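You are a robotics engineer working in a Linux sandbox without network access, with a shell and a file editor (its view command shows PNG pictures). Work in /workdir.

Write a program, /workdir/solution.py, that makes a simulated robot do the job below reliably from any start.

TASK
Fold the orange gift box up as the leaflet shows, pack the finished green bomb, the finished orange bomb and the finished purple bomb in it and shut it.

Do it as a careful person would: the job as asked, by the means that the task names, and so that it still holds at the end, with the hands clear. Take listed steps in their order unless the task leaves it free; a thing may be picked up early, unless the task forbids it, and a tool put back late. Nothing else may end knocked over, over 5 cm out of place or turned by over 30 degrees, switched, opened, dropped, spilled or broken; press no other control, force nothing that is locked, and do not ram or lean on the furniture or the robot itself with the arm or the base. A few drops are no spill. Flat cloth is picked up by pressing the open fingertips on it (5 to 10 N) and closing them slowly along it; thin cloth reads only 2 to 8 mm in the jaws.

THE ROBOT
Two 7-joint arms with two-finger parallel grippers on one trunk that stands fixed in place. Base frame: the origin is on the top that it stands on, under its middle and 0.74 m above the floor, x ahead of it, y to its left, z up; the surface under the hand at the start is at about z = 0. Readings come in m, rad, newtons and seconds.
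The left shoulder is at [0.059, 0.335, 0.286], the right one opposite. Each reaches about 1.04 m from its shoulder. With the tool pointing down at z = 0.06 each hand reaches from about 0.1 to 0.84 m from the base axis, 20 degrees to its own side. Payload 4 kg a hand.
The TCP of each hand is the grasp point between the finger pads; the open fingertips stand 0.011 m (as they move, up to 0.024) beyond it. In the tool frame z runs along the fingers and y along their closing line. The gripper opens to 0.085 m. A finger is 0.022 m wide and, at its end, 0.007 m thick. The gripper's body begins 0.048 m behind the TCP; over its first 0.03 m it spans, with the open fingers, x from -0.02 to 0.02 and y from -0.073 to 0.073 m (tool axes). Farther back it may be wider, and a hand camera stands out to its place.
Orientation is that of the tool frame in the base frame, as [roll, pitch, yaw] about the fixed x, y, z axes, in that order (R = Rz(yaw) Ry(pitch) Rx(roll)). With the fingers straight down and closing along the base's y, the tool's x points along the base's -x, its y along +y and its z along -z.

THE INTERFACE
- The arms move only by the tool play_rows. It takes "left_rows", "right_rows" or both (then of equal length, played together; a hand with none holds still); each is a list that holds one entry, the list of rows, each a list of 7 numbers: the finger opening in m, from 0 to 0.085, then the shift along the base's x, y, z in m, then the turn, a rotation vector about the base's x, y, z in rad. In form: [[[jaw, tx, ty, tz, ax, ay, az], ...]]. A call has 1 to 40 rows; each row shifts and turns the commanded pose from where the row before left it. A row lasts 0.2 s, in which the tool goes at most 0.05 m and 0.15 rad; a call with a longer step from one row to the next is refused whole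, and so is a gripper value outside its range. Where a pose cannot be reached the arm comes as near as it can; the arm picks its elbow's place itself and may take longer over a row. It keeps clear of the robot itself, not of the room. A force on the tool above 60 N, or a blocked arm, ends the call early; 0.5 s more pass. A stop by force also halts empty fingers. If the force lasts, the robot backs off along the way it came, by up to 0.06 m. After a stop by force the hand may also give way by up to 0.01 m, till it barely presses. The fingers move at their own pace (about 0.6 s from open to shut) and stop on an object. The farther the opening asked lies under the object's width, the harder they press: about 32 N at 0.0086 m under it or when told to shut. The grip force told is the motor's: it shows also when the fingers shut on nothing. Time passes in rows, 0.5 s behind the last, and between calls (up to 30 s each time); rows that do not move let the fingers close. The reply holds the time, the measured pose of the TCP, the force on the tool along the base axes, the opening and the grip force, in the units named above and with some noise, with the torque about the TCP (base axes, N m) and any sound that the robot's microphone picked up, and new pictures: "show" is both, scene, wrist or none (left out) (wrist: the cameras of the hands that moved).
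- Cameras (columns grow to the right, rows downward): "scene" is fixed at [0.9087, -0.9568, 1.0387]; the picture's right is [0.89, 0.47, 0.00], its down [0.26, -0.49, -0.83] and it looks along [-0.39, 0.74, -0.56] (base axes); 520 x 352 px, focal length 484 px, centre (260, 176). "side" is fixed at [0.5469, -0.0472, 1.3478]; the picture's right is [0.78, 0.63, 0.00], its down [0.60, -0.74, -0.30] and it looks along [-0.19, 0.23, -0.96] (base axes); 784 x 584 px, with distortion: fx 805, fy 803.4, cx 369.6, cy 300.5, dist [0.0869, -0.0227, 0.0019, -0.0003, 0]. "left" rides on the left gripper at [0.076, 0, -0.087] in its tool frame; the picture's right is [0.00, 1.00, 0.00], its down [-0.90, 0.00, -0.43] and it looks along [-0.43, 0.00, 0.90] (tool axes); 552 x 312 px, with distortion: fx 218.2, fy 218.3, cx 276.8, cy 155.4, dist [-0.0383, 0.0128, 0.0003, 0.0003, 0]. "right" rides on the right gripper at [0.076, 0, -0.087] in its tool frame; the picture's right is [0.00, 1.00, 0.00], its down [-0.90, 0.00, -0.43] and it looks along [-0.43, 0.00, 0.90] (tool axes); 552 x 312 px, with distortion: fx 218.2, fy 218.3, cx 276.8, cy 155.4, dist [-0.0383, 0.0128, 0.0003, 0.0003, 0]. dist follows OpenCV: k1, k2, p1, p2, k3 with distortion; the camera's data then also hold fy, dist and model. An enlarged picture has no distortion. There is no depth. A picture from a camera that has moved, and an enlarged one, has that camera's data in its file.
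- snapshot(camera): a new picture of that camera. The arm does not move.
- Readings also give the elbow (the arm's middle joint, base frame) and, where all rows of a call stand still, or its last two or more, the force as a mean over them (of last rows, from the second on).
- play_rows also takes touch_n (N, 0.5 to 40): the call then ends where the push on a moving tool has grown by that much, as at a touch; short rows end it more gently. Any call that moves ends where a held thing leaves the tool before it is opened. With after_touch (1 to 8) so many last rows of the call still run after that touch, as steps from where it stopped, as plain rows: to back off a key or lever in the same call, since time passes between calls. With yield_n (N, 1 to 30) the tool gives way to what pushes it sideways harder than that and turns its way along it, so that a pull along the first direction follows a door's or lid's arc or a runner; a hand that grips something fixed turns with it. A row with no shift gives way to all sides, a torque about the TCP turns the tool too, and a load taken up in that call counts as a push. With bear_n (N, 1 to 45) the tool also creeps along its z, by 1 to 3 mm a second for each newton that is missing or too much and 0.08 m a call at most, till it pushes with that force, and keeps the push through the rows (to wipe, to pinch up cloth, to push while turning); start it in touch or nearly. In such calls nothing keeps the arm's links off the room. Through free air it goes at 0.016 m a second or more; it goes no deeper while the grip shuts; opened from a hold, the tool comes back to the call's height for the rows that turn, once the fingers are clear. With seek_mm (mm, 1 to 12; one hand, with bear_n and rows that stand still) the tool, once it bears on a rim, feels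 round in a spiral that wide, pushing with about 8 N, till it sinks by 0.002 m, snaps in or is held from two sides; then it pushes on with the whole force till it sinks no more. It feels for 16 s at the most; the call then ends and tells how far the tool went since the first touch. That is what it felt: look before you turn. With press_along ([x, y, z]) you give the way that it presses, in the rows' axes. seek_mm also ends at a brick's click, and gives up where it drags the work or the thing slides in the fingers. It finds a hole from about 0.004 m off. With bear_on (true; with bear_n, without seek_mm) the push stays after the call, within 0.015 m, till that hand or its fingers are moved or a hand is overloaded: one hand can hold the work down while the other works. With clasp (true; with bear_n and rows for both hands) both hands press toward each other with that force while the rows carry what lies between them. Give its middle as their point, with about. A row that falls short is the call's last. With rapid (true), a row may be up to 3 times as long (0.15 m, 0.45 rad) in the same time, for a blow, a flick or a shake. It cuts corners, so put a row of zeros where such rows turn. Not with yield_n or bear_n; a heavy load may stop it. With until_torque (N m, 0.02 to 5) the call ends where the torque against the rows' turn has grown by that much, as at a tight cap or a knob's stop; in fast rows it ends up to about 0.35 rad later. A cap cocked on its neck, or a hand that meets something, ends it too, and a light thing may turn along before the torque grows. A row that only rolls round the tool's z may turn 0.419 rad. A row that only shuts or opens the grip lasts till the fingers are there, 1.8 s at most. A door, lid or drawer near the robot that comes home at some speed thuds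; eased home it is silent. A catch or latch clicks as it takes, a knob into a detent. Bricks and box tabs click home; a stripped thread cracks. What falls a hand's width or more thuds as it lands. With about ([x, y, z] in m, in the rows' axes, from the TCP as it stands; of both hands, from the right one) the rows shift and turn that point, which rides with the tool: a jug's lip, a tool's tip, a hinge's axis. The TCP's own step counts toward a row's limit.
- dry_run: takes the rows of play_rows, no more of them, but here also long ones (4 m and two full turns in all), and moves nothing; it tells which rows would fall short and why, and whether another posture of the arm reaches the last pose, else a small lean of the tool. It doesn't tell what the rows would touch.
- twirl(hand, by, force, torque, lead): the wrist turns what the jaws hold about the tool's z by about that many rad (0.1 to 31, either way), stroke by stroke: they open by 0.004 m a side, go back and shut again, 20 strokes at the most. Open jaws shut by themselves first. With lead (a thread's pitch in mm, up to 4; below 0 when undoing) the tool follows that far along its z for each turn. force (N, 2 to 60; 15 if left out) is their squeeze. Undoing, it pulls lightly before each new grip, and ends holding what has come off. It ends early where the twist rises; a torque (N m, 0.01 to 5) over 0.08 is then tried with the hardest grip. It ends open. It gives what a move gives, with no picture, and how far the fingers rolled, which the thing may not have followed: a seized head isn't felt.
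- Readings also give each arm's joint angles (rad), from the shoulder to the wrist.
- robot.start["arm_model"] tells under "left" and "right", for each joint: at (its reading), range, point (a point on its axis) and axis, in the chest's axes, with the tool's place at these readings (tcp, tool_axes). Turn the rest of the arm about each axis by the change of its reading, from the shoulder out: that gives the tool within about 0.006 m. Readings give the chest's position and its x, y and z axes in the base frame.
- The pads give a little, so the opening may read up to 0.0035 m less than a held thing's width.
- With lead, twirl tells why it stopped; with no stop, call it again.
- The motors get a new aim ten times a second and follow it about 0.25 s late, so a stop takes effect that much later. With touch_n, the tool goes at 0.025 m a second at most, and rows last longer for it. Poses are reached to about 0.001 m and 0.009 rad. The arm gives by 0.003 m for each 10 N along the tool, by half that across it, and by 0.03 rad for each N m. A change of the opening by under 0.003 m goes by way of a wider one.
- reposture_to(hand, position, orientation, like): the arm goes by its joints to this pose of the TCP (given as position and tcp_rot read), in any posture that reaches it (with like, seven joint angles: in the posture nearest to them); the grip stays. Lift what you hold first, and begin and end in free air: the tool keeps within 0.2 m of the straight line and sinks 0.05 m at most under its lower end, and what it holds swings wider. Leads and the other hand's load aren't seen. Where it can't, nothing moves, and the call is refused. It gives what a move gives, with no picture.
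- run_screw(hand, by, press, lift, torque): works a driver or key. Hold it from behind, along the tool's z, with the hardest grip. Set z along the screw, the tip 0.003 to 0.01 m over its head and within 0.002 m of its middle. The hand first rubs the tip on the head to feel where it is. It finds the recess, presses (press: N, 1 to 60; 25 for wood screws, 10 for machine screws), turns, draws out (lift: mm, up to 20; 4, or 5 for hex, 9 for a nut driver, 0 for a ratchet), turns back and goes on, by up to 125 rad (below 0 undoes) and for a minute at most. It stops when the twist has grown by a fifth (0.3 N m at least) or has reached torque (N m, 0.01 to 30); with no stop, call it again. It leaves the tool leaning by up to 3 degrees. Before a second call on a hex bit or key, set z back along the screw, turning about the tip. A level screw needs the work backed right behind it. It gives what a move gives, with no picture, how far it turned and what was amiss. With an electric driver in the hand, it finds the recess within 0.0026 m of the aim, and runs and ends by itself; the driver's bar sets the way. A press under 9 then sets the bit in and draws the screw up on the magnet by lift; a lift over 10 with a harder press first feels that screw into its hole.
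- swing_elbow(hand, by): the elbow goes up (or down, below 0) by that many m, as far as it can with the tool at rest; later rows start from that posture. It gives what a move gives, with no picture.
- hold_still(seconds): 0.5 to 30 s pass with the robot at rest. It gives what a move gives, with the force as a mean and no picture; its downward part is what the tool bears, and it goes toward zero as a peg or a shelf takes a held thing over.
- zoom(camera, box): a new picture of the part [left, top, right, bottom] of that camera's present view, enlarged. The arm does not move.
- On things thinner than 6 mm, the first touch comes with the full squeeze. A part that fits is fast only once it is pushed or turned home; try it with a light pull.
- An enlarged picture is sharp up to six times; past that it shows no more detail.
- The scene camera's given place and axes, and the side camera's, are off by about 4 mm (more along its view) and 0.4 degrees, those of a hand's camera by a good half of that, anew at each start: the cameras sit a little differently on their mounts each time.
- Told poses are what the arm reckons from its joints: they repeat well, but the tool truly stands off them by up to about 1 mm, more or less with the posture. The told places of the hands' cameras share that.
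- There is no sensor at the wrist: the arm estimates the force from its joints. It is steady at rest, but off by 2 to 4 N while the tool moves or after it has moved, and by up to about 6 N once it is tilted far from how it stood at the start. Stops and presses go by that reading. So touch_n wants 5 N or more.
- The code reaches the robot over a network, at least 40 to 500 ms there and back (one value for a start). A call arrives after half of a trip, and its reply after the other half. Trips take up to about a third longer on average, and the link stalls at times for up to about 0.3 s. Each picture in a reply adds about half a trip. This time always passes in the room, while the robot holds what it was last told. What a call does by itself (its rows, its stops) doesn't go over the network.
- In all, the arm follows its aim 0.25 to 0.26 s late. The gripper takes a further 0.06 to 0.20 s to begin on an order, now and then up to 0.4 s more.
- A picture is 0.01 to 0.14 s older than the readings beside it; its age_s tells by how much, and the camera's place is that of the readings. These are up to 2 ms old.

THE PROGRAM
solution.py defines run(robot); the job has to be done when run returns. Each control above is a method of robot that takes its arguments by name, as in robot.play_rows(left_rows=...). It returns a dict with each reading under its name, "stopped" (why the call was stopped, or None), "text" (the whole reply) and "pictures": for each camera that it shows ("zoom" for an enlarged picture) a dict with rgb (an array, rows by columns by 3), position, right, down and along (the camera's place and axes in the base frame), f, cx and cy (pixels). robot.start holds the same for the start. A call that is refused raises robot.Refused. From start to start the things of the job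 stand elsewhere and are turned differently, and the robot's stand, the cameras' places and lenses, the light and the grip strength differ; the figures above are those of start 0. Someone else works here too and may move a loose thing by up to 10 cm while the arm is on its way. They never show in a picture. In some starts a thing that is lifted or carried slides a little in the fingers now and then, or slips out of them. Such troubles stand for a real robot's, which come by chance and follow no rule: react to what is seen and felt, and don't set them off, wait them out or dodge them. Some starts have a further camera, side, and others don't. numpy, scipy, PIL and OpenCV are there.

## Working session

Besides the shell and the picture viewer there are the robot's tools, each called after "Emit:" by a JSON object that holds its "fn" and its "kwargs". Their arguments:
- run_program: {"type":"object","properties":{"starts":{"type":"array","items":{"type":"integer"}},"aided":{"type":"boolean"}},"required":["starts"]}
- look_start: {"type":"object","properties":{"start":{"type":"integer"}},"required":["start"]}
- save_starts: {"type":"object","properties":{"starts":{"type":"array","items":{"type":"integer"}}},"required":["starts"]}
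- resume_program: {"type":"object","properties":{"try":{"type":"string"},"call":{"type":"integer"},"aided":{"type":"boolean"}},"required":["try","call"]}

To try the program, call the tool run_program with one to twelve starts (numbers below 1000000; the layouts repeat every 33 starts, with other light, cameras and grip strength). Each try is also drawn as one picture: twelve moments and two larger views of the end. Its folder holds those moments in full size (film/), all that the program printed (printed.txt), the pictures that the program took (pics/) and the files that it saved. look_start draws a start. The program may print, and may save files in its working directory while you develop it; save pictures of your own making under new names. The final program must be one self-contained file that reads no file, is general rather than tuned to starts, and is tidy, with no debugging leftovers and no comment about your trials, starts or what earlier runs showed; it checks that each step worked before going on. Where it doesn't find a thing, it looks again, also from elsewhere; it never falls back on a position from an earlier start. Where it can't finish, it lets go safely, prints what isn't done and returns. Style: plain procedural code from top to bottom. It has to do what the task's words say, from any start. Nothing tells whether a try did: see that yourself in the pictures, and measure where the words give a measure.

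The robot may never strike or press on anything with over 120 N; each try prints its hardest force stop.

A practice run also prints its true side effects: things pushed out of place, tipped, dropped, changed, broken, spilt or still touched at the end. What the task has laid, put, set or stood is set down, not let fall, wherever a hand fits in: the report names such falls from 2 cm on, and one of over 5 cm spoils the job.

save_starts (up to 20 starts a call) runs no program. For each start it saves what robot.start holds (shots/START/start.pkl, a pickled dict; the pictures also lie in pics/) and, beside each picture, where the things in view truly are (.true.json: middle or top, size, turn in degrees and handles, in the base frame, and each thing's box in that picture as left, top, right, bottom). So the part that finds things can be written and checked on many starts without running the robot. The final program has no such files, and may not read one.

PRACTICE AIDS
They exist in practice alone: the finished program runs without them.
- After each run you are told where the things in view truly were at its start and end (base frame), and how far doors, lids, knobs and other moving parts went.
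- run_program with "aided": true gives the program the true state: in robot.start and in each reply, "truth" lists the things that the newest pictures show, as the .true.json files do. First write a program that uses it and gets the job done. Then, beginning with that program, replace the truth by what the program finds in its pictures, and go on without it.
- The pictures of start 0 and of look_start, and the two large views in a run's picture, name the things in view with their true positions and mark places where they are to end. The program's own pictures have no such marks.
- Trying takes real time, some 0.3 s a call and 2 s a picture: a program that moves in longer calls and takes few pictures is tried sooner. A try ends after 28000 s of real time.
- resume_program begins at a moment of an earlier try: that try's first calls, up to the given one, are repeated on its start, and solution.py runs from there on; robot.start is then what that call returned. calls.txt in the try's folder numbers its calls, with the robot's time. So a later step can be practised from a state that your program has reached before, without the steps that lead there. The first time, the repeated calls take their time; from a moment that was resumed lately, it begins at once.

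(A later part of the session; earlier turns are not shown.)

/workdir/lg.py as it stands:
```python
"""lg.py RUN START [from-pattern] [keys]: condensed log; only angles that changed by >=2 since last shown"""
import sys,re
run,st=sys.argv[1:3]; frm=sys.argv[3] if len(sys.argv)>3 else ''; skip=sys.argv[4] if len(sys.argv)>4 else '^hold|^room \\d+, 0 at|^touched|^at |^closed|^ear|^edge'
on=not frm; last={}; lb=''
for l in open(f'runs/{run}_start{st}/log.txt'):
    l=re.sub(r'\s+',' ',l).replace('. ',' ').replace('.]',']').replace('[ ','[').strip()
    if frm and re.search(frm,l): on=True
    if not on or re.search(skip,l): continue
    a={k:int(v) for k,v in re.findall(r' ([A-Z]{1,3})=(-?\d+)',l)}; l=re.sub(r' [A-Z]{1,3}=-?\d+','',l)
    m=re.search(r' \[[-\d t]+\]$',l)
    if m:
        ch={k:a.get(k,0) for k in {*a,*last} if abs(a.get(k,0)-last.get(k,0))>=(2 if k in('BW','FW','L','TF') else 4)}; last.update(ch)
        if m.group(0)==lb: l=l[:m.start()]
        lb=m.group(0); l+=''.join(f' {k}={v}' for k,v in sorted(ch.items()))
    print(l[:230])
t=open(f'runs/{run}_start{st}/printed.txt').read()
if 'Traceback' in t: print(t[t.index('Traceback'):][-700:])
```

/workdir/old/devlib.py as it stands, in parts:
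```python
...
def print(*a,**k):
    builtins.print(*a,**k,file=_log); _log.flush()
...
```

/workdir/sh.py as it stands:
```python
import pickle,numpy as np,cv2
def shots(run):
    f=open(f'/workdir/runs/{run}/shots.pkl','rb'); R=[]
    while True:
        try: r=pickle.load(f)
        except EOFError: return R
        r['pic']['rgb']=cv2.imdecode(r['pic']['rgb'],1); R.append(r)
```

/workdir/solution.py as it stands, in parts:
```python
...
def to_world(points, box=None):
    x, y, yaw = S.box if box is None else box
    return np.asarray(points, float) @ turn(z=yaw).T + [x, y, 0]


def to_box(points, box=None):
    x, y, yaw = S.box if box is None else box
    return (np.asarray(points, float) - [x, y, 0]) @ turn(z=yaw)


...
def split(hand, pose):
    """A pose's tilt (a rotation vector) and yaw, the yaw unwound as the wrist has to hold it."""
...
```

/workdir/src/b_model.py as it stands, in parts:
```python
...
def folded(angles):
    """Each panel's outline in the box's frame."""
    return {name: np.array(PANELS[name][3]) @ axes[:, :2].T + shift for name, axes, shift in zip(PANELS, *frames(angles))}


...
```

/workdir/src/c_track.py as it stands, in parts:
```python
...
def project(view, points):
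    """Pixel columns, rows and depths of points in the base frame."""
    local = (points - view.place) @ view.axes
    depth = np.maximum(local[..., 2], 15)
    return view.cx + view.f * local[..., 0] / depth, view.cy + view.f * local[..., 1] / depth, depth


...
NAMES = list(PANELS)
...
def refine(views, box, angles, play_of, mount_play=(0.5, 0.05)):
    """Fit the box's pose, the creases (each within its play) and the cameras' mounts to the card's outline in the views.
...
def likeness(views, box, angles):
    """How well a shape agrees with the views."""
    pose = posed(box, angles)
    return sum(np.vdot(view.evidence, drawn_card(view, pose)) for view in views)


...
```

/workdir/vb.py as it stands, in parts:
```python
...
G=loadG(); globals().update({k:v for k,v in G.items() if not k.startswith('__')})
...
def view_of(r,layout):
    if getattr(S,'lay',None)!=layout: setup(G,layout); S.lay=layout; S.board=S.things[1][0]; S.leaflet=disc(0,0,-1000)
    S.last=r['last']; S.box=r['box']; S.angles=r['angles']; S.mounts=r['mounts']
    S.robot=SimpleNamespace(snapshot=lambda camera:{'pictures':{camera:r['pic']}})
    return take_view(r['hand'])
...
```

```bash
cd /workdir; for d in runs/05[7-9]_* runs/06[0-5]_*; do n=$(grep -c "^down [lr] \[ *-\?[0-9]\{1,2\} " $d/log.txt 2>/dev/null); g=$(grep -c "^grip " $d/log.txt 2>/dev/null); if [ "${g:-0}" -gt 0 ]; then echo "$d grips=$g $(grep -E "FAILED packing" $d/log.txt | sed 's/FAILED packing the //; s/  \[.*//' | cut -c1-60 | tr '\n' '|') $(grep -A14 "^grip " $d/log.txt | grep "STOP.*held thing" | sed 's/.*row \([0-9]*\).*/r\1/' | tr '\n' ' ')"; fi; done; python3 lg.py 065 173 'grip purple' '^hold' | sed -n 20,34p | cut -c1-150; python3 lg.py 065 165 'shut -1' '^hold' | cut -c1-150
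```

```text
runs/057_start46 grips=3  
runs/057_start54 grips=3  
runs/060_start68 grips=3  
runs/060_start75 grips=3  
runs/060_start81 grips=4 orange bomb: stopped in row 6 (right hand): the force on the| 
runs/060_start93 grips=1 green bomb: the box is not as expected| 
runs/061_start100 grips=7 green bomb: the green bomb was not picked up|green bomb: the green bomb was not picked up|green bomb: the green bomb was not picked up|green bomb: the green bomb was not picked up|green bomb: the green bomb was not picked up|green bomb: the green bomb was not picked up|green bomb: the green bomb was not picked up| r6 r1 
runs/061_start101 grips=3  
runs/061_start103 grips=3  
runs/061_start109 grips=3  
runs/061_start114 grips=3  
runs/061_start117 grips=3  
runs/061_start118 grips=3  
runs/061_start122 grips=3  
runs/064_start139 grips=1 green bomb: the green bomb slipped|green bomb: the green bomb is not to be seen|green bomb: the green bomb is not to be seen|green bomb: the green bomb is not to be seen|green bomb: the green bomb is not to be seen|green bomb: the green bomb is not to be seen|green bomb: the green bomb is not to be seen|green bomb: the green bomb is not to be seen| r10 
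runs/064_start142 grips=5 orange bomb: a pose is out of reach|orange bomb: the orange bomb is no longer where it was|orange bomb: the fallen orange bomb was not gripped|orange bomb: the orange bomb is no longer where it was|orange bomb: the orange bomb was not picked up| 
runs/064_start148 grips=3  
runs/064_start150 grips=4 purple bomb: the purple bomb is no longer where it was| 
runs/064_start154 grips=4 green bomb: the green bomb slipped| r15 
runs/064_start158 grips=9 orange bomb: the orange bomb is no longer where it was|orange bomb: the orange bomb is no longer where it was|orange bomb: the orange bomb is no longer where it was|orange bomb: the orange bomb is no longer where it was|orange bomb: the orange bomb is no longer where it was|orange bomb: the orange bomb is no longer where it was|orange bomb: the orange bomb is no longer where it was| 
runs/064_start162 grips=3 orange bomb: stopped in row 6 (left hand): the force on the |orange bomb: the fallen orange bomb was not gripped|orange bomb: the fallen orange bomb was not gripped|orange bomb: the fallen orange bomb was not gripped|orange bomb: the fallen orange bomb was not gripped|orange bomb: the fallen orange bomb was not gripped|orange bomb: the fallen orange bomb was not gripped| r3 r3 
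runs/064_start163 grips=4 orange bomb: stopped in row 7 (right hand): the force on the| 
runs/065_start165 grips=4 orange bomb: the orange bomb slipped| r23 
runs/065_start173 grips=4 purple bomb: the purple bomb was not picked up| r3 r3 
runs/065_start177 grips=4 purple bomb: the purple bomb was not picked up| r6 r1 
runs/065_start179 grips=3 green bomb: stopped in row 17 (left hand): the arm was block| 
runs/065_start182 grips=4 green bomb: the green bomb is no longer where it was| 
runs/065_start183 grips=3  
runs/065_start189 grips=4 purple bomb: the purple bomb was not picked up| r6 
runs/065_start190 grips=3  
runs/065_start191 grips=3  
runs/065_start194 grips=4 orange bomb: the orange bomb is no longer where it was| 
closed 0.1 at 53.4 r [386 219 34] F[-1 -1 -1] g54
closed 0.2 at 52.3 r [386 219 33] F[-2 -1 -0] g53
closed 1.1 at 51.3 r [386 219 33] F[-1 -1 -0] g52
closed 0.9 at 50.4 r [386 219 33] F[-2 -1 -0] g52
closed 8.6 at 49.5 r [387 219 33] F[-1 -1 -0] g52
#113 look 1.00 t=1082 err[-1.8 0.4 -0.1]
down r [1 -4 25] F[-0 -2 2] g52
#115 bomb purple 0.66 [388 -214 25.5] err [-1 1 -3.5]
== packing the purple bomb
#117 look 0.95 t=1102 err[-0.6 1.9 -0.1]
upright r [50 -1 165] F[-1 -0 4] g0 L=5 TF=94
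bent r [49 -42 99] F[-1 -7 7] g0 [384 -216 81 t2] L=54 TF=114
#119 look 0.99 t=1140 err[-0.1 1.9 0.2]/91/30/68
== bending the lid forward [386 -216 80] L=30 TF=68
#121 look 0.97 t=1143 err[0.1 1.8 0.2]
shut -1 0 [400 106 86] BW=91 FW=90 L=27 LBE=90 LFE=90 LIW=94 LLW=101 LOW=90 LWT=86 RBE=90 RFE=90 RIW=88 RLW=101 ROW=90 RWT=92 TF=68
stopper l [64 62 43] F[-5 4 2] g0
entry r [33 9 111] F[-2 -2 2] g85 [397 105 84] L=45 TF=114
inside r [34 -11 83] F[-4 -4 0] g56 [396 106 84] L=64
stopper l [65 65 43] F[-3 9 3] g0
lid pressed r [35 -12 88] F[-1 -1 11] g54 [397 106 85] L=60
handed over r [37 -20 82] F[-0 4 4] g74 [403 108 85] FW=87 L=62 TF=106
home r [37 -25 68] F[-1 4 7] g77 L=91 LLW=94 RLW=90 TF=88
held r [37 -22 68] F[-0 -2 7] g60 [399 109 86] FW=90
#118 look 0.98 t=1174 err[-1 -0.7 0.1]/92/88
== shutting the lid [400 109 85]
end
clock 1173.5 {'green': array([61., 1., 29]), 'orange': array([-66., 20., 29]), 'purple': array([-1., -4., 29])}
```

```bash
cd /workdir; for s in 179 190 194 183 191 173 177 182 189; do echo "== $s"; python3 lg.py 065 $s '^shut' '^hold|^end|^clock|^==' | cut -c1-110 | tr '\n' ';' | sed 's/ F\[/ [/g'; echo; done; python3 lg.py 065 175 | grep -E "^room|^front|^back|^pushed|^==" | cut -c1-120 | head -24
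```

```text
== 179
shut 1 180 [315 51 126] BW=91 FW=90 L=20 LBE=90 LFE=90 LIW=95 LLW=100 LOW=90 LWT=85 RBE=90 RFE=90 RIW=88 RLW=1;stopper r [-64 62 42] [2 1 3] g0;entry l [-34 10 111] [2 -4 5] g85 [313 50 127 t1] L=45 TF=114;inside l [-35 -10 83] [2 -4 4] g55 [314 50 127] BW=87 L=67 RLW=95;stopper r [-64 66 43] [-2 8 4] g0;lid pressed l [-35 -12 85] [3 -2 11] g54 [315 51 127] L=65;handed over l [-36 -22 81] [1 3 6] g74 [318 52 127] BW=91 FW=87 TF=105;home l [-35 -26 68] [1 1 8] g78 [318 52 128] L=91 LLW=94 RLW=89 TF=88;held l [-37 -21 68] [-2 -5 8] g61 [316 49 126] FW=90;#149 look 0.98 t=1496 err[-1 0.3 0.4]/91/88;
== 190
shut -1 180 [293 -64 -55] BW=91 FW=90 L=27 LBE=90 LFE=90 LIW=91 LLW=100 LOW=90 LWT=89 RBE=90 RFE=90 RIW=91 RLW;stopper r [64 63 43] [3 -0 0] g0;entry l [35 9 111] [-3 -6 3] g85 [295 -63 -57] L=46 TF=114;inside l [35 -11 84] [-4 -9 1] g55 [297 -62 -57 t1] L=64;stopper r [66 66 43] [6 7 2] g0;lid pressed l [35 -13 87] [-5 -7 8] g53 [297 -62 -57];handed over l [36 -20 82] [-1 1 2] g74 [294 -65 -58] FW=87 RLW=96 TF=104;home l [36 -25 69] [-2 -1 8] g78 [293 -66 -58] L=91 LLW=89 RLW=89 TF=88;held l [38 -21 69] [-2 -6 9] g62 [296 -65 -56] FW=90;#190 look 0.94 t=2059 err[0.7 -0.2 0.4]/91/88;
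== 194
shut 1 180 [314 50 127] BW=91 FW=90 L=26 LBE=90 LFE=90 LIW=90 LLW=99 LOW=90 LWT=90 RBE=90 RFE=90 RIW=88 RLW=10;stopper r [-64 63 43] [2 1 0] g0 [315 50 127];entry l [-35 9 110] [-0 -6 5] g85 [313 49 128 t1] L=46 TF=114;inside l [-35 -10 84] [1 -8 4] g55 [312 49 128 t2] L=65 LLW=94;stopper r [-64 66 43] [-0 6 2] g0;lid pressed l [-35 -10 88] [-0 -2 14] g55 [311 48 128] L=59;handed over l [-36 -21 82] [-1 3 4] g74 [317 51 128] FW=87 L=62 TF=105;home l [-36 -26 67] [-1 1 7] g78 [319 52 129] L=91 LLW=89 RLW=89 TF=88;held l [-37 -21 67] [-2 -5 9] g61 [316 49 127] BW=89 FW=91 L=93 TF=86;#145 look 0.99 t=1438 err[-0.4 -0 -0.1]/93/86;#147 look 0.99 t=1438 err[-0.3 -0.2 -0.1];shut 1 180 [317 49 128];stopper r [-65 62 43] [1 0 -0] g0 [318 50 128];entry l [-35 6 92] [-2 -1 -1] g85;inside l [-35 -9 83] [-1 1 2] g54;stopper r [-65 62 43] [2 -1 -0] g0;lid pressed l [-34 -14 81] [-3 -2 2] g50;handed over l [-35 -26 81] [-1 -1 1] g73;home l [-35 -30 68] [-0 0 8] g77;held l [-36 -20 68] [-1 -3 6] g60 [317 48 128];#149 look 0.98 t=1489 err[0.4 -1 0.6]/91/88;
== 183
shut 1 0 [309 201 111] BW=91 FW=90 L=26 LBE=90 LFE=90 LIW=95 LLW=100 LOW=90 LWT=84 RBE=90 RFE=90 RIW=93 RLW=10;stopper r [-64 63 43] [-2 1 -3] g0;entry l [-34 10 111] [3 -4 3] g85 [306 201 112] L=45 TF=114;inside l [-34 -10 84] [2 -6 2] g56 [305 200 112] L=63;stopper r [-65 66 43] [-3 6 -3] g0;lid pressed l [-34 -13 84] [1 -1 8] g52 L=66;handed over l [-35 -21 82] [2 2 3] g74 [310 201 112] FW=87 L=64 TF=105;home l [-35 -26 68] [2 3 8] g79 [313 202 112] L=91 LLW=89 RLW=90 TF=88;held l [-35 -22 67] [1 -1 10] g59 [309 200 111] FW=90;#151 look 0.96 t=1723 err[-0.8 1.1 -0 ]/92/87;
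== 191
shut -1 0 [334 -186 72] BW=91 FW=91 L=26 LBE=90 LFE=90 LIW=89 LLW=99 LOW=90 LWT=90 RBE=90 RFE=90 RIW=95 RLW=10;stopper l [65 62 43] [-2 1 1] g0 [335 -186 71];entry r [34 9 112] [-2 -5 5] g85 [333 -185 71 t1] L=45 TF=114;inside r [34 -10 84] [-2 -7 5] g56 [332 -184 71 t2] L=64 LLW=94;stopper l [65 66 43] [2 8 0] g0;lid pressed r [35 -14 85] [-3 -4 12] g54 [332 -184 71];handed over r [36 -22 81] [-0 3 6] g75 [337 -186 70] FW=88 TF=106;home r [36 -26 68] [-1 1 9] g78 [339 -186 69] L=91 LLW=89 RLW=91 TF=88;held r [35 -21 68] [2 -6 9] g62 [333 -185 71] FW=90;#146 look 0.98 t=1480 err[-0.9 0 -0.4]/91/88;
== 173
shut -1 0 [386 -216 80] BW=91 FW=91 L=30 LBE=90 LFE=90 LIW=91 LLW=100 LOW=90 LWT=88 RBE=90 RFE=90 RIW=92 RLW=1;stopper l [65 63 43] [-0 0 -1] g0;entry r [34 10 111] [-1 -7 6] g85 [383 -216 80 t1] L=47 TF=114;inside r [34 -10 85] [-2 -9 5] g55 [382 -215 80 t1] L=66;stopper l [65 67 43] [2 6 -0] g0;lid pressed r [35 -12 86] [-4 -2 12] g54 [382 -215 80] L=61;handed over r [35 -22 81] [-2 1 5] g74 [388 -216 79] L=65 TF=108;home r [35 -26 68] [-2 1 9] g77 [392 -216 79] FW=89 L=91 LLW=89 RLW=90 TF=88;held r [36 -20 66] [-1 -3 8] g60 [385 -215 80] BW=89 FW=91 L=93 TF=86;#123 look 1.00 t=1186 err[-0.6 1.9 0.3]/93/87;
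== 177
shut 1 0 [401 -106 95] BW=91 FW=90 L=24 LBE=90 LFE=90 LIW=88 LLW=101 LOW=90 LWT=91 RBE=90 RFE=90 RIW=93 RLW=10;stopper r [-64 62 43] [2 0 -3] g0;entry l [-34 9 113] [0 -4 5] g86 [398 -106 96] L=44 TF=114;inside l [-34 -11 84] [1 -5 4] g55 [397 -106 96] L=63;stopper r [-64 65 43] [-1 8 -2] g0;lid pressed l [-34 -13 87] [4 -3 11] g53;handed over l [-37 -19 81] [-2 3 7] g75 [400 -107 96] TF=107;home l [-37 -25 67] [2 2 9] g77 [401 -107 96] FW=88 L=91 LLW=89 RLW=90 TF=88;held l [-35 -21 67] [-1 -3 11] g62 [399 -108 96] FW=90;#153 look 1.00 t=1519 err[-0.9 -0.4 0.5]/91/88;
== 182
shut 1 0 [400 -106 95] BW=91 FW=90 L=29 LBE=90 LFE=90 LIW=86 LLW=100 LOW=90 LWT=93 RBE=90 RFE=90 RIW=92 RLW=10;stopper r [-64 62 43] [0 1 1] g0;entry l [-34 9 112] [3 -6 3] g86 [397 -106 96] L=46 TF=114;inside l [-34 -11 84] [4 -8 3] g56 [396 -106 96] L=65 LLW=94;stopper r [-64 65 43] [-3 6 2] g0;lid pressed l [-35 -12 87] [6 -3 9] g54 L=62;handed over l [-37 -20 81] [3 1 4] g74 [402 -107 96] TF=108;home l [-38 -25 68] [0 0 7] g79 [405 -108 96] L=91 LLW=89 RLW=89 TF=88;held l [-38 -21 69] [1 -5 7] g62 [399 -108 95];#145 look 0.99 t=1381 err[-0.3 -0.3 -0 ]/91/88;
== 189
shut 1 0 [404 -127 91] BW=91 FW=90 L=26 LBE=90 LFE=90 LIW=89 LLW=101 LOW=90 LWT=90 RBE=90 RFE=90 RIW=93 RLW=10;stopper r [-64 62 43] [-1 -2 2] g0;entry l [-34 9 113] [1 -4 4] g85 [402 -127 92 t1] L=45 TF=114;inside l [-33 -10 84] [3 -7 5] g55 [401 -126 92 t3] L=66;stopper r [-64 65 43] [-3 6 3] g0;lid pressed l [-35 -11 88] [3 -2 10] g56 [401 -127 92] L=58;handed over l [-36 -19 81] [-1 2 7] g75 [406 -128 92] FW=87 L=61 TF=105;home l [-36 -26 68] [-0 1 7] g78 [407 -128 92] FW=85 L=91 LLW=90 RLW=89 TF=88;held l [-36 -22 68] [0 -6 8] g61 [403 -128 91] FW=89;#171 look 0.98 t=1472 err[-1 -0.1 0.3]/92/88;
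room -85, 24 at [350 -217 69] [182 -135 119]
pushed to [164.7 -154.9 114.2] l [-80 -136 130] F[-2 1 0] g0 [164 -149 114]
pushed to [172.7 -255.7 96.7] l [167 -84 130] F[0 1 1] g0 [186 -231 104]
pushed to [205.5 -308.2 87.1] l [261 -28 131] F[-2 0 0] g0 [215 -294 90]
pushed to [253.7 -305.1 74.8] l [188 65 130] F[-1 -0 1] g0 [250 -310 75]
pushed to [275 -190 101.4] r [-262 -27 130] F[-2 -0 -2] g0 [277 -190 96]
pushed to [343.1 -206.2 70 ] l [189 66 130] F[-2 -0 -0] g0 [332 -219 69]
pushed to [312.4 -251.4 74.8] l [166 85 131] F[-0 0 0] g0 [313 -246 73]
pushed to [349.8 -297.5 69.3] l [141 216 130] F[-1 1 -1] g0 [349 -294 67]
pushed to [362.3 -212.4 70.9] r [-263 -28 130] F[-0 -1 -2] g0 [368 -222 69]
pushed to [372 -195.1 70.7] r [-262 -29 129] F[-0 -1 -3] g0 [372 -200 71]
pushed to [359.5 -221.1 74.6] l [165 84 131] F[-1 1 -1] g0 [360 -217 74]
front crease -1 1
== creasing the front wall
== creasing the back wall [356 -218 74 t23] BW=23 FW=22
back wall (175, 25, 0) 1 [1, 1]
== standing the back wall up [357 -221 70] BW=91 L=0 LBE=-23 RBE=-23 TF=-3
room -24, 26 at [312.5 -220 89.5]
front wall (175, 25, 0) 1 1
== standing the front wall up [357 -221 70]
room -24, 26 at [312.5 -223 89.5]
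front wall (175, 25, 0) 1 1
== standing the front wall up [356 -223 70]
room -25, 26 at [312.5 -223 89.5]
```

```bash
cd /workdir; cat > vb7.py <<'E'
import sys,numpy as np,cv2
from sh import shots
exec(open('solution.py').read().split('# ---- development only')[0])
tiles=[]
for run,ids in (('065_start165',(94,96,100,101)),('065_start179',None),('065_start182',None),('065_start191',None),('065_start173',None)):
    R=shots(run)
    if ids is None:
        ids=[i for i,r in enumerate(R) if r['truth'] and 'orange' in r['bombs'] and r['bombs']['orange'][2]<60 and r['box'] is not None and abs(to_box(r['bombs']['orange'],r['box'])[:2]).max()<50][-2:]
    for i in ids:
        r=R[i]; p=r['pic']; P=to_world([0,0,20],r['box'])/1000-p['position']; z=P@p['along']; u=int(p['cx']+p['f']*(P@p['right'])/z); v=int(p['cy']+p['f']*(P@p['down'])/z)
        im=cv2.copyMakeBorder(p['rgb'],200,200,200,200,0)[v+140:v+260,u+130:u+270]; tiles.append(cv2.resize(im[...,::-1],None,fx=2.3,fy=2.3,interpolation=cv2.INTER_CUBIC))
while len(tiles)%4: tiles.append(0*tiles[0])
cv2.imwrite('v/a.png',np.vstack([np.hstack(tiles[i:i+4]) for i in range(0,len(tiles),4)]))
E
python3 vb7.py
```

```text
(no output)
```

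View /workdir/v/a.png

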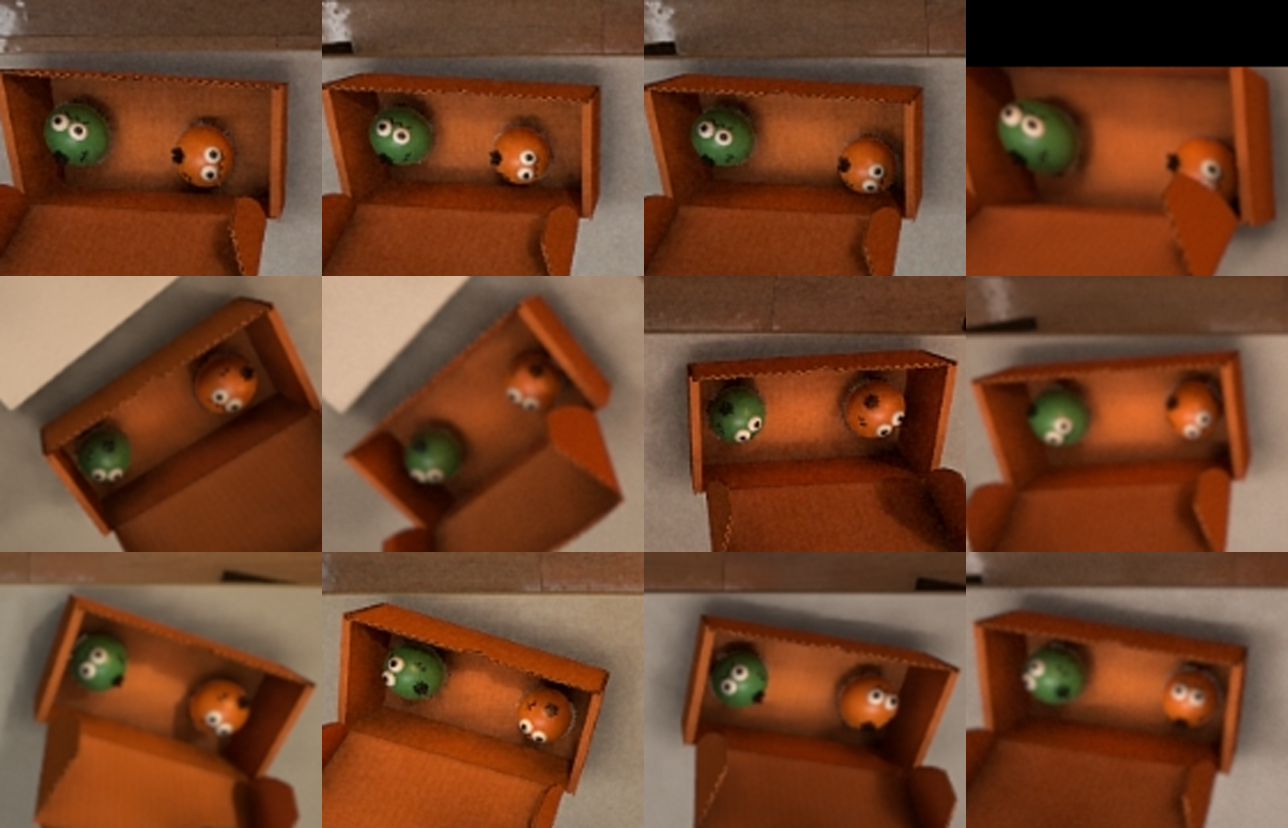

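```bash
cd /workdir; cat vb.py | head -30; cat > vb8.py <<'E'
import sys
exec(open('vb.py').read().split("if __name__")[0]) if '__name__' in open('vb.py').read() else None
E
cat world.py
```

```text
from sh import *; from world import *
G=loadG(); globals().update({k:v for k,v in G.items() if not k.startswith('__')})
np.set_printoptions(precision=1,suppress=True,linewidth=220)
G['dbg_snap']=lambda r:r; G['dbg_shot']=lambda *a:None
def view_of(r,layout):
    if getattr(S,'lay',None)!=layout: setup(G,layout); S.lay=layout; S.board=S.things[1][0]; S.leaflet=disc(0,0,-1000)
    S.last=r['last']; S.box=r['box']; S.angles=r['angles']; S.mounts=r['mounts']
    S.robot=SimpleNamespace(snapshot=lambda camera:{'pictures':{camera:r['pic']}})
    return take_view(r['hand'])
def bomb_top(views,colour,near,rim=0.27):
    tilts=np.r_[[[0,0]],lattice((62,85,110,135),range(0,360,10))]
    tops=np.c_[sin(tilts[:,0])*cos(tilts[:,1]),sin(tilts[:,0])*sin(tilts[:,1]),cos(tilts[:,0])]
    centres,spots,total=near+lattice(range(-8,9),range(-8,9),(0,3)),lattice(*[np.linspace(-1.25,1.25,26)]*2),0
    for view in views:
        ray=(near-view.place)/np.linalg.norm(near-view.place)
        right=np.cross(view.axes[:,1],ray); right/=np.linalg.norm(right)
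        across=spots@[right,np.cross(ray,right)]
        depth=1-(spots**2).sum(1,keepdims=True)
        expected=np.where(depth>0,np.clip(((across-np.sqrt(abs(depth))*ray)@tops.T+rim)/0.1,-1,1),-1)
        image=np.float32(bomb_pixels(view,colour))
        u,v,d=project(view,near)
        found=np.argwhere(image>0)[:,::-1]; found=found[np.hypot(*(found-[u,v]).T)<1.35*BOMB_RADIUS*view.f/d]
        if len(found)>20: cv2.fillConvexPoly(image,cv2.convexHull(np.int32(found)),1)
        total=total+pixel(image,*project(view,centres[:,None]+BOMB_RADIUS*across)[:2])@expected/314/len(views)
    i,j=np.unravel_index(total[:,1:].argmax(),total[:,1:].shape)
    return centres[i],tilts[j+1],total[:,1:].max()-total[:,0].max(),total.max()
if __name__=='__main__':
  for st in (100,101,103,109,114,117,118,122):
    R=shots(f'061_start{st}'); lay=st%33
    for i,r in enumerate(R):
"""true layouts for offline planning"""
import json,glob,numpy as np
def loadG():
    G={}; exec(''.join(open(f).read() for f in sorted(glob.glob('src/[a-y]_*.py'))),G)
    for k in 'dbg dbg_note dbg_stop dbg_view dbg_look log'.split(): G[k]=lambda *a,**k:None
    return G
TAB={int(k):v for k,v in json.load(open('tables.json')).items()}
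TAB.update({2:[0,432,-660],23:[0,476,-404],28:[-45,372,-505],29:[-45,372,-505],18:[0,730,-500],30:[0,730,-520]})
def truth(s):
    d={}
    for f in glob.glob(f'shots/{s}/pics/*.true.json'):
        for t in json.load(open(f))['things']: d[t['name']]=t
    return d
def setup(G,s):
    S=G['S']; d=truth(s); X,Y=G['MAP_X'],G['MAP_Y']; cos,sin=G['cos'],G['sin']
    def rect(cx,cy,a,hu,hv): return (abs((X-cx)*cos(a)+(Y-cy)*sin(a))<hu)&(abs(-(X-cx)*sin(a)+(Y-cy)*cos(a))<hv)
    a,e,v0=TAB[s][:3]; a=round(a/45)*45; u,v=e-400,v0+550
    S.table=-G['distance_from'](rect(u*cos(a)-v*sin(a),u*sin(a)+v*cos(a),a,400,550))
    B={c:1000*np.array(d[f'finished {c} bomb']['centre']) for c in('green','orange','purple')}; S.bombs=B; w=B['purple']-B['green']
    S.things=[(np.min([G['disc'](*p[:2],30) for p in B.values()],0),74),(G['distance_from'](rect(*B['orange'][:2],G['angle_of'](*w[:2]),140,60)),13)]
    if s in(18,30): cx,cy,a={18:(571,-46,-104),30:(568,135,-94)}[s]; S.things.append((G['distance_from'](rect(cx,cy,a,215,90)),280))
    b=d['orange gift box']; S.box=np.array([1000*b['centre'][0],1000*b['centre'][1],b['yaw']])
    for h in G['HANDS']: S.aim[h]=G['ready'](1)
    S.last={h+k:v for h in G['HANDS'] for k,v in(('_position',[0,0,0]),('_tcp_rot',[0,0,0]),('_finger_gap',0))}
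```

```bash
cd /workdir; cat > vb8.py <<'E'
from vb import *
G['dbg_seen']=lambda *a:None
R=shots('065_start193'); tiles=[]
r=R[113]; views=[view_of(R[i],28) for i in (113,114)]
hoped=r['hoped']; print(hoped)
t=R[114]['truth']; 
for name,ang in (('hoped',{**r['angles'],**hoped}),('found',R[115]['angles'])):
    print(name,likeness(views,R[115]['box'],ang),[likeness([v],R[115]['box'],ang) for v in views], refine(views,R[115]['box'],ang,{n:.5 for n in NAMES})[3])
    for v in views:
        im=np.ascontiguousarray(np.uint8(v.rgb[...,::-1]))
        if name=='found': im=np.uint8(np.dstack([128+127*v.evidence[...,0],128+200*v.evidence[...,1],128+0*v.evidence[...,0]]))
        im=cv2.resize(im,None,fx=2,fy=2)
        for n,o in folded(ang).items():
            u,w,_=project(v,to_world(o,R[115]['box'])); cv2.polylines(im,[np.int32(np.c_[u,w]*2)],True,(0,255,255) if n[0] in('inner','top','outer') else (255,255,255),1)
        tiles.append(im[0:450,230:870])
cv2.imwrite('v/a.png',np.vstack([np.hstack(tiles[:2]),np.hstack(tiles[2:])]))
E
python3 vb8.py
```

```text
{('outer', -1): 90, ('top', -1): 84, ('inner', -1): 95}
hoped 28807.58 [np.float32(11200.447), np.float32(17607.133)] 0.8983739837398373
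found 28504.408 [np.float32(11135.656), np.float32(17368.752)] 0.9041666666666667
```

View /workdir/v/a.png

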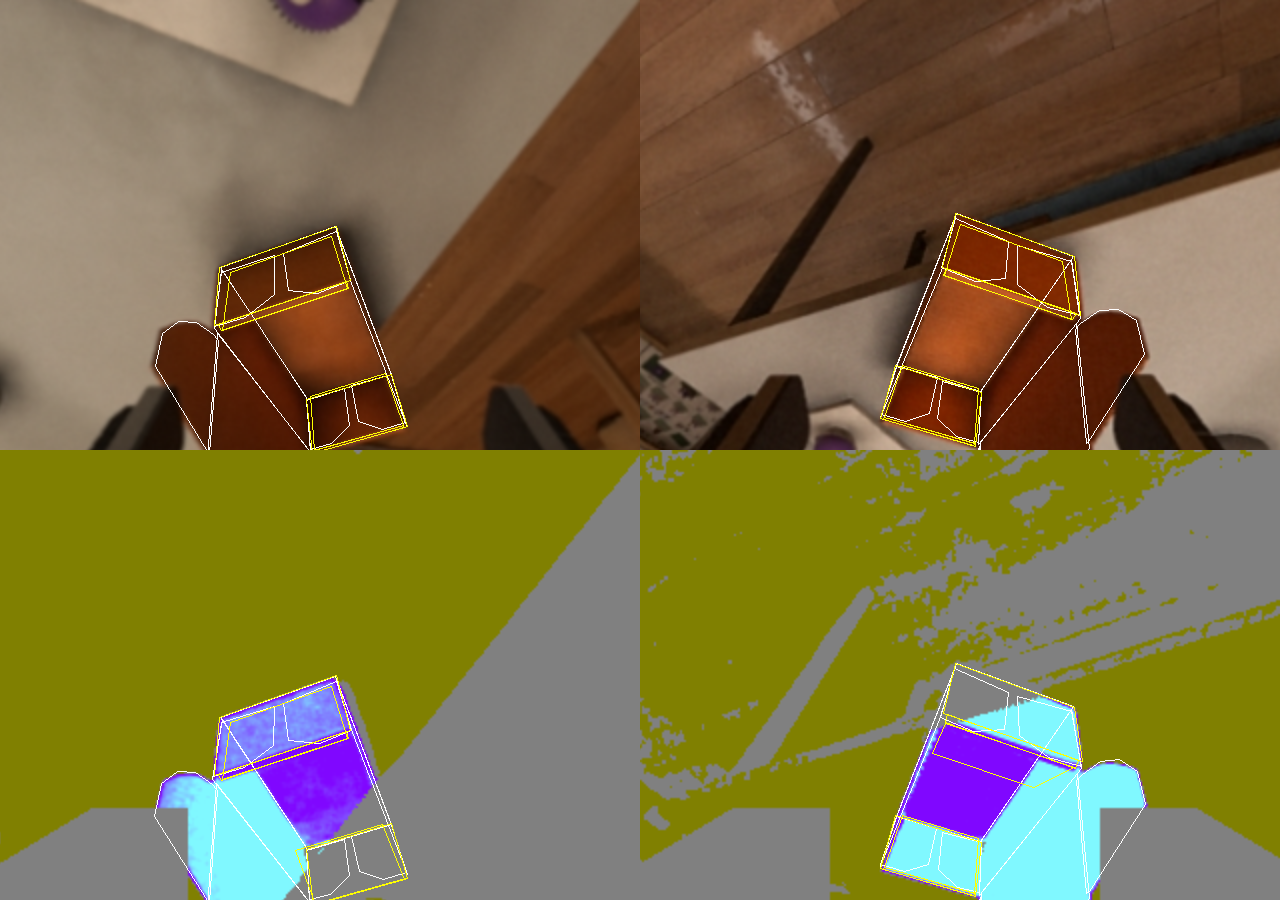

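```bash
cd /workdir; grep -h "look.* O[+-]=.* T[+-]=" runs/06[0-5]*/log.txt | sed 's/.*\(O[+-]=\)/\1/' | awk '{split($1,a,/[=\/]/); split($2,b,/[=\/]/); split($3,c,/[=\/]/); if (a[3]>30 || a[2]>30) print a[2]"/"a[3], b[2]"/"b[3], c[2]"/"c[3], b[2]+c[2]}' | sort -k4 -n | awk '{printf "%s | ", $0; if (NR%5==0) print ""}'; echo; grep -c "" /dev/null; grep -h "look.*LI=.*TU=" runs/06[145]*/log.txt | sed 's/.*\] //' | sort | uniq | tr '\n' '|' | cut -c1-2500
```

```text
58/2 0/0 0/0 0 | 14/87 1/74 1/61 2 | 14/87 1/74 1/61 2 | 14/87 1/74 1/61 2 | 14/87 1/74 1/61 2 | 
14/87 1/74 1/61 2 | 31/32 83/55 13/41 96 | 39/40 13/60 85/36 98 | 112/-0 90/0 18/0 108 | 112/-0 90/0 18/0 108 | 
51/51 3/38 108/74 111 | 50/50 7/38 105/74 112 | 51/51 7/38 105/74 112 | 51/51 7/38 105/74 112 | 51/51 8/38 104/74 112 | 
57/90 112/90 0/89 112 | 56/90 110/90 5/90 115 | 112/-0 90/0 27/0 117 | 87/90 58/92 59/88 117 | 88/90 58/88 60/92 118 | 
88/90 60/90 58/90 118 | 87/90 62/92 57/88 119 | 56/90 112/85 11/94 123 | 42/-0 112/0 12/0 124 | 34/28 15/79 121/4 136 | 
89/90 112/95 42/85 154 | 88/90 112/96 44/84 156 | 92/90 59/91 100/88 159 | 89/90 78/90 82/89 160 | 88/90 112/88 52/91 164 | 
94/90 112/89 59/91 171 | 86/90 112/90 64/90 176 | 93/90 112/87 64/92 176 | 93/90 112/94 64/85 176 | 92/90 112/96 66/84 178 | 
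93/90 66/91 112/88 178 | 90/90 84/92 95/88 179 | 90/90 84/92 95/88 179 | 90/90 84/92 95/88 179 | 90/90 84/92 95/88 179 | 
93/90 112/94 67/85 179 | 93/90 112/95 67/84 179 | 91/90 112/96 68/84 180 | 92/90 112/92 69/88 181 | 92/90 112/93 69/86 181 | 
93/90 112/92 69/88 181 | 93/90 112/95 69/84 181 | 90/90 70/84 112/95 182 | 92/90 112/94 70/85 182 | 92/90 112/95 70/84 182 | 
92/90 112/95 70/84 182 | 94/90 120/92 62/87 182 | 90/90 71/84 112/96 183 | 92/90 106/88 77/91 183 | 92/90 106/88 77/92 183 | 
92/90 109/96 74/84 183 | 92/90 115/95 68/85 183 | 93/90 109/93 74/86 183 | 93/90 110/86 73/93 183 | 93/90 111/86 72/94 183 | 
93/90 111/94 72/86 183 | 91/90 104/93 80/86 184 | 92/90 101/88 83/92 184 | 92/90 102/86 82/93 184 | 92/90 102/86 82/94 184 | 
92/90 103/85 81/94 184 | 92/90 103/85 81/95 184 | 92/90 104/84 80/95 184 | 92/90 104/85 80/94 184 | 92/90 104/90 80/90 184 | 
92/90 106/89 78/90 184 | 92/90 107/87 77/92 184 | 92/90 109/84 75/95 184 | 92/90 110/85 74/95 184 | 92/90 110/87 74/92 184 | 
92/90 110/89 74/90 184 | 92/90 111/93 73/86 184 | 92/90 98/85 86/94 184 | 93/90 108/87 76/93 184 | 93/90 109/84 75/95 184 | 
93/90 110/89 74/90 184 | 93/90 111/88 73/91 184 | 93/90 111/88 73/91 184 | 93/90 95/95 89/85 184 | 91/90 110/94 75/86 185 | 
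92/90 102/84 83/95 185 | 92/90 105/86 80/94 185 | 92/90 72/86 113/93 185 | 92/90 90/95 95/84 185 | 92/90 93/71 92/108 185 | 
93/90 94/94 91/86 185 | 94/90 89/92 96/87 185 | 91/90 68/84 118/95 186 | 91/90 92/71 94/108 186 | 92/90 100/88 96/91 196 | 
93/90 112/94 84/85 196 | 91/90 95/84 103/95 198 | 93/90 107/87 93/93 200 | 
0
BA=85/87 LI=-23/-25 TU=45/89|BA=86/85 LI=-25/-22 TU=49/90|BA=86/86 LI=-24/-24 TU=46/90|BA=86/87 LI=-24/-24 TU=45/90|BA=87/86 LI=-25/-21 TU=118/52|BA=87/86 LI=-26/-23 TU=50/90|BA=87/87 LI=-25/-24 TU=49/90|BA=87/87 LI=-25/-25 TU=41/91|BA=87/87 LI=-26/-24 TU=43/89|BA=87/87 LI=-27/-26 TU=50/91|BA=87/88 LI=-26/-26 TU=49/92|BA=87/88 LI=-26/-27 TU=47/91|BA=87/91 LI=-24/-29 TU=55/91|BA=88/88 LI=-26/-25 TU=52/89|BA=88/88 LI=-27/-26 TU=124/91|BA=88/88 LI=-27/-26 TU=46/91|BA=88/88 LI=-27/-26 TU=47/92|BA=88/91 LI=-22/-26 TU=41/89|BA=88/91 LI=-24/-28 TU=38/89|BA=89/90 LI=25/25 TU=66/68|BA=89/91 LI=-23/-26 TU=46/88|BA=89/91 LI=-24/-27 TU=48/90|BA=90/90 LI=11/12 TU=66/68|BA=90/90 LI=29/29 TU=66/68|BA=90/91 LI=-26/-28 TU=48/89|BA=90/91 LI=-26/-28 TU=50/90|BA=90/91 LI=-29/-30 TU=41/90|BA=90/91 LI=26/26 TU=67/68|BA=90/91 LI=28/27 TU=66/68|BA=91/90 LI=18/20 TU=66/68|BA=91/90 LI=22/23 TU=66/68|BA=91/91 LI=-2/-1 TU=-1/-4|BA=91/91 LI=-30/-29 TU=49/91|BA=91/91 LI=19/20 TU=68/68|BA=91/91 LI=21/22 TU=64/68|BA=91/91 LI=24/24 TU=65/68|BA=91/91 LI=25/26 TU=67/68|BA=91/91 LI=26/26 TU=68/68|BA=91/91 LI=26/27 TU=66/68|BA=91/91 LI=29/30 TU=67/68|BA=92/91 LI=-30/-28 TU=54/90|BA=92/91 LI=13/15 TU=67/68|BA=92/91 LI=22/24 TU=66/68|BA=92/91 LI=23/24 TU=65/68|BA=92/91 LI=25/26 TU=66/68|BA=92/91 LI=27/29 TU=68/68|BA=93/91 LI=27/30 TU=70/68|FL=0/177 FR=13/12 BA=0/-0 LI=0/-0 TU=0/-0 E++=0/0 E+-=0/-1 W+=0/-0 O+=0/-0 T+=0/-0 I+=0/0 E-+=0/0 E--=0/0 W-=0/0 O-=0/-0 T-=0/-0 I-=0/0|FL=0/180 FR=0/0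 BA=0/-0 LI=0/-1 TU=0/0 E++=0/0 E+-=0/0 W+=0/0 O+=0/0 T+=0/-0 I+=0/0 E-+=0/0 E--=0/0 W-=0/-0 O-=0/-0 T-=0/0 I-=0/0|FL=0/180 FR=103/0 BA=112/-0 LI=77/-1 TU=17/0 E++=0/0 E+-=0/0 W+=0/0 O+=0/0 T+=0/-0 I+=0/0 E-+=90/0 E--=125/0 W-=120/-0 O-=112/-0 T-=90/0 I-=27/0|FL=0/180 FR=107/0 BA=112/-0 LI=69/-1 TU=9/0 E++=0/0 E+-=0/0 W+=0/0 O+=0/0 T+=0/-0 I+=0/0 E-+=84/0 E--=125/0 W-=120/-0 O-=112/-0 T-=90/0 I-=18/0|FL=0/180 FR=112/0 BA=104/-0 LI=0/-1 TU=0/0 E++=0/0 E+-=0/0 W+=0/0 O+=0/0 T+=0/-0 I+=0/0 E-+=83/0 E--=4/0 W-=120/-0 O-=0/-0 T-=112/0 I-=49/0|FL=0/180 FR=112/0 BA=112/-0 LI=88/-1 TU=14/0 E++=0/0 E+-=0/0 W+=0/0 O+=0/0 T+=0/-0 I+=0/0 E-+=89/0 E--=123/0 W-=120/-0 O-=112/-0 T-=90/0 I-=18/0|FL=0/180 FR=96/0 BA=82/-0 LI=0/-1 TU=0/0 E++=0/0 E+-=0/0 W+=0/0 O+=0/0 T+=0/-0 I+=0/0 E-+=52/0 E--=-3/0 W-=0/-0 O-=42/-0 T-=112/0 I-=12/0|FL=0/84 FR=112/89 BA=0/92 LI=125/49 TU=36/-8 E++=-13/-12 E+-=51/-4 W+=-36/1 O+=112/1 T+=110/0 I+=112/-0 E-+=6/90 E--=96/94 W-=-5/0 O-=3/2 T-=63/0 I-=112/0|FL=0/84 FR=86/89 BA=91/92 LI=31/49 TU=0/-8 E
```

```bash
cd /workdir; grep -l "TU=1[12][0-9]/" runs/06*/log.txt; grep -h "look.*BA=9[0-9]/.*LI=[-0-9]*/9[0-9]\|look.*LI=[-0-9]*/9[0-9]" runs/06[145]*/log.txt | sed 's/.*look//; s/t=.*\] //' | tr '\n' '|'; echo; grep -h "look.*W[+-]=[-0-9]*/[0-9]*$" runs/06[45]*/log.txt | sed 's/.*\] //' | tr '\n' ' '; echo;  grep -h "look.*FR=.*BA=.*E[+-]+=.*E[+-]-=" runs/065*/log.txt | sed 's/.*\] //' | tr '\n' '|' | cut -c1-1500; echo; grep -h " look 0\.[0-7]" runs/065*/log.txt | cut -c1-60 | tr '\n' '|'
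```

```text
runs/061_start100/log.txt
runs/064_start162/log.txt
 0.98 LI=89/91 TU=89/88| 0.99 LI=88/91 TU=89/88| 0.97 LI=87/91 TU=92/88| 0.99 LI=93/91 TU=85/88| 0.97 LI=94/91 TU=102/88| 0.98 LI=87/91 TU=97/88| 1.00 LI=88/91 TU=90/88| 0.99 LI=97/91 TU=81/88| 0.98 LI=87/91 TU=90/88| 0.99 LI=87/91 TU=90/88| 0.98 LI=88/92 TU=89/88| 1.00 LI=88/93 TU=89/87| 1.00 LI=87/91 TU=90/88| 0.98 LI=84/91 TU=92/88| 0.99 LI=87/91 TU=90/88| 0.96 LI=87/92 TU=90/87| 0.98 LI=88/92 TU=90/88| 0.94 LI=86/91 TU=91/88| 0.98 LI=88/91 TU=90/88| 0.99 LI=79/93 TU=101/86| 0.98 LI=89/91 TU=89/88|
W+=103/101 W-=102/101 W-=102/101 W+=104/100 W-=101/101 W+=98/101 W+=90/100 W-=103/99 W-=100/101 W+=103/100 W-=103/101 W+=101/100 W+=100/101 W-=103/102 W-=103/101 W+=101/101 W+=103/101 W-=103/101 W+=102/101 W-=103/101 W+=100/101 W-=101/101 W+=100/100 W-=100/101 W+=100/101 W-=102/100 W+=85/101 W-=103/101 W+=99/101 W-=102/101 W-=100/101 W+=101/100 W+=98/100 W-=83/99 W-=103/99 W+=100/100 
FR=84/84 BA=81/82 E-+=94/93 E--=94/94|FR=86/85 BA=81/81 E++=92/93 E+-=95/95|FR=84/84 BA=77/77 E++=90/91 E+-=90/93|FR=86/85 BA=79/80 E-+=93/93 E--=96/95|FR=82/82 BA=82/83 E-+=93/93 E--=93/94|FR=81/81 BA=80/81 E++=90/91 E+-=92/94|FR=84/84 BA=80/82 E-+=91/90 E--=96/95|FR=86/84 BA=81/82 E++=94/94 E+-=93/94|FR=85/85 BA=80/82 E-+=95/95 E--=93/93|FR=85/84 BA=78/80 E++=92/92 E+-=92/93|FR=82/83 BA=81/81 E++=91/93 E+-=92/94|FR=83/83 BA=78/79 E-+=93/93 E--=93/93|FR=83/83 BA=82/84 E-+=93/93 E--=94/94|FR=85/84 BA=79/81 E++=92/92 E+-=93/95|FR=84/84 BA=83/84 E++=93/92 E+-=95/95|FR=84/84 BA=84/85 E-+=89/93 E--=95/95|FR=85/84 BA=80/82 E-+=91/90 E--=97/96|FR=85/84 BA=81/82 E++=88/91 E+-=92/94|FR=82/83 BA=82/83 E-+=93/92 E--=93/94|FR=85/84 BA=84/84 E++=91/92 E+-=93/95|FR=82/83 BA=81/83 E-+=88/90 E--=97/96|FR=84/83 BA=81/81 E++=89/91 E+-=95/96|

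  #33 look 0.76 t=285 err[-0.1  1.3  0. ] |  #48 look 0.72 t=449 err[ 1.3 -1.7  0.5] |  #53 look 0.53 t=507 err[-0.3 -0.8  0.5] |  #58 look 0.63 t=552 err[ 1.3 -0.7  0.5] |  #63 look 0.66 t=604 err[ 1.1 -0.5  0.5] |  #43 look 0.78 t=412 err[-0.6  0.2 -0.2] |  #32 look 0.75 t=279 err[-0.2 -0.5 -0.2] |  #49 look 0.79 t=482 err[1.8 0.5 0.4] |  #80 look 0.75 t=874 err[ 0.1 -2.4 -0.3] |  #133 look 0.75 t=1476 err[-0.1 -0.3  0. ] |
```

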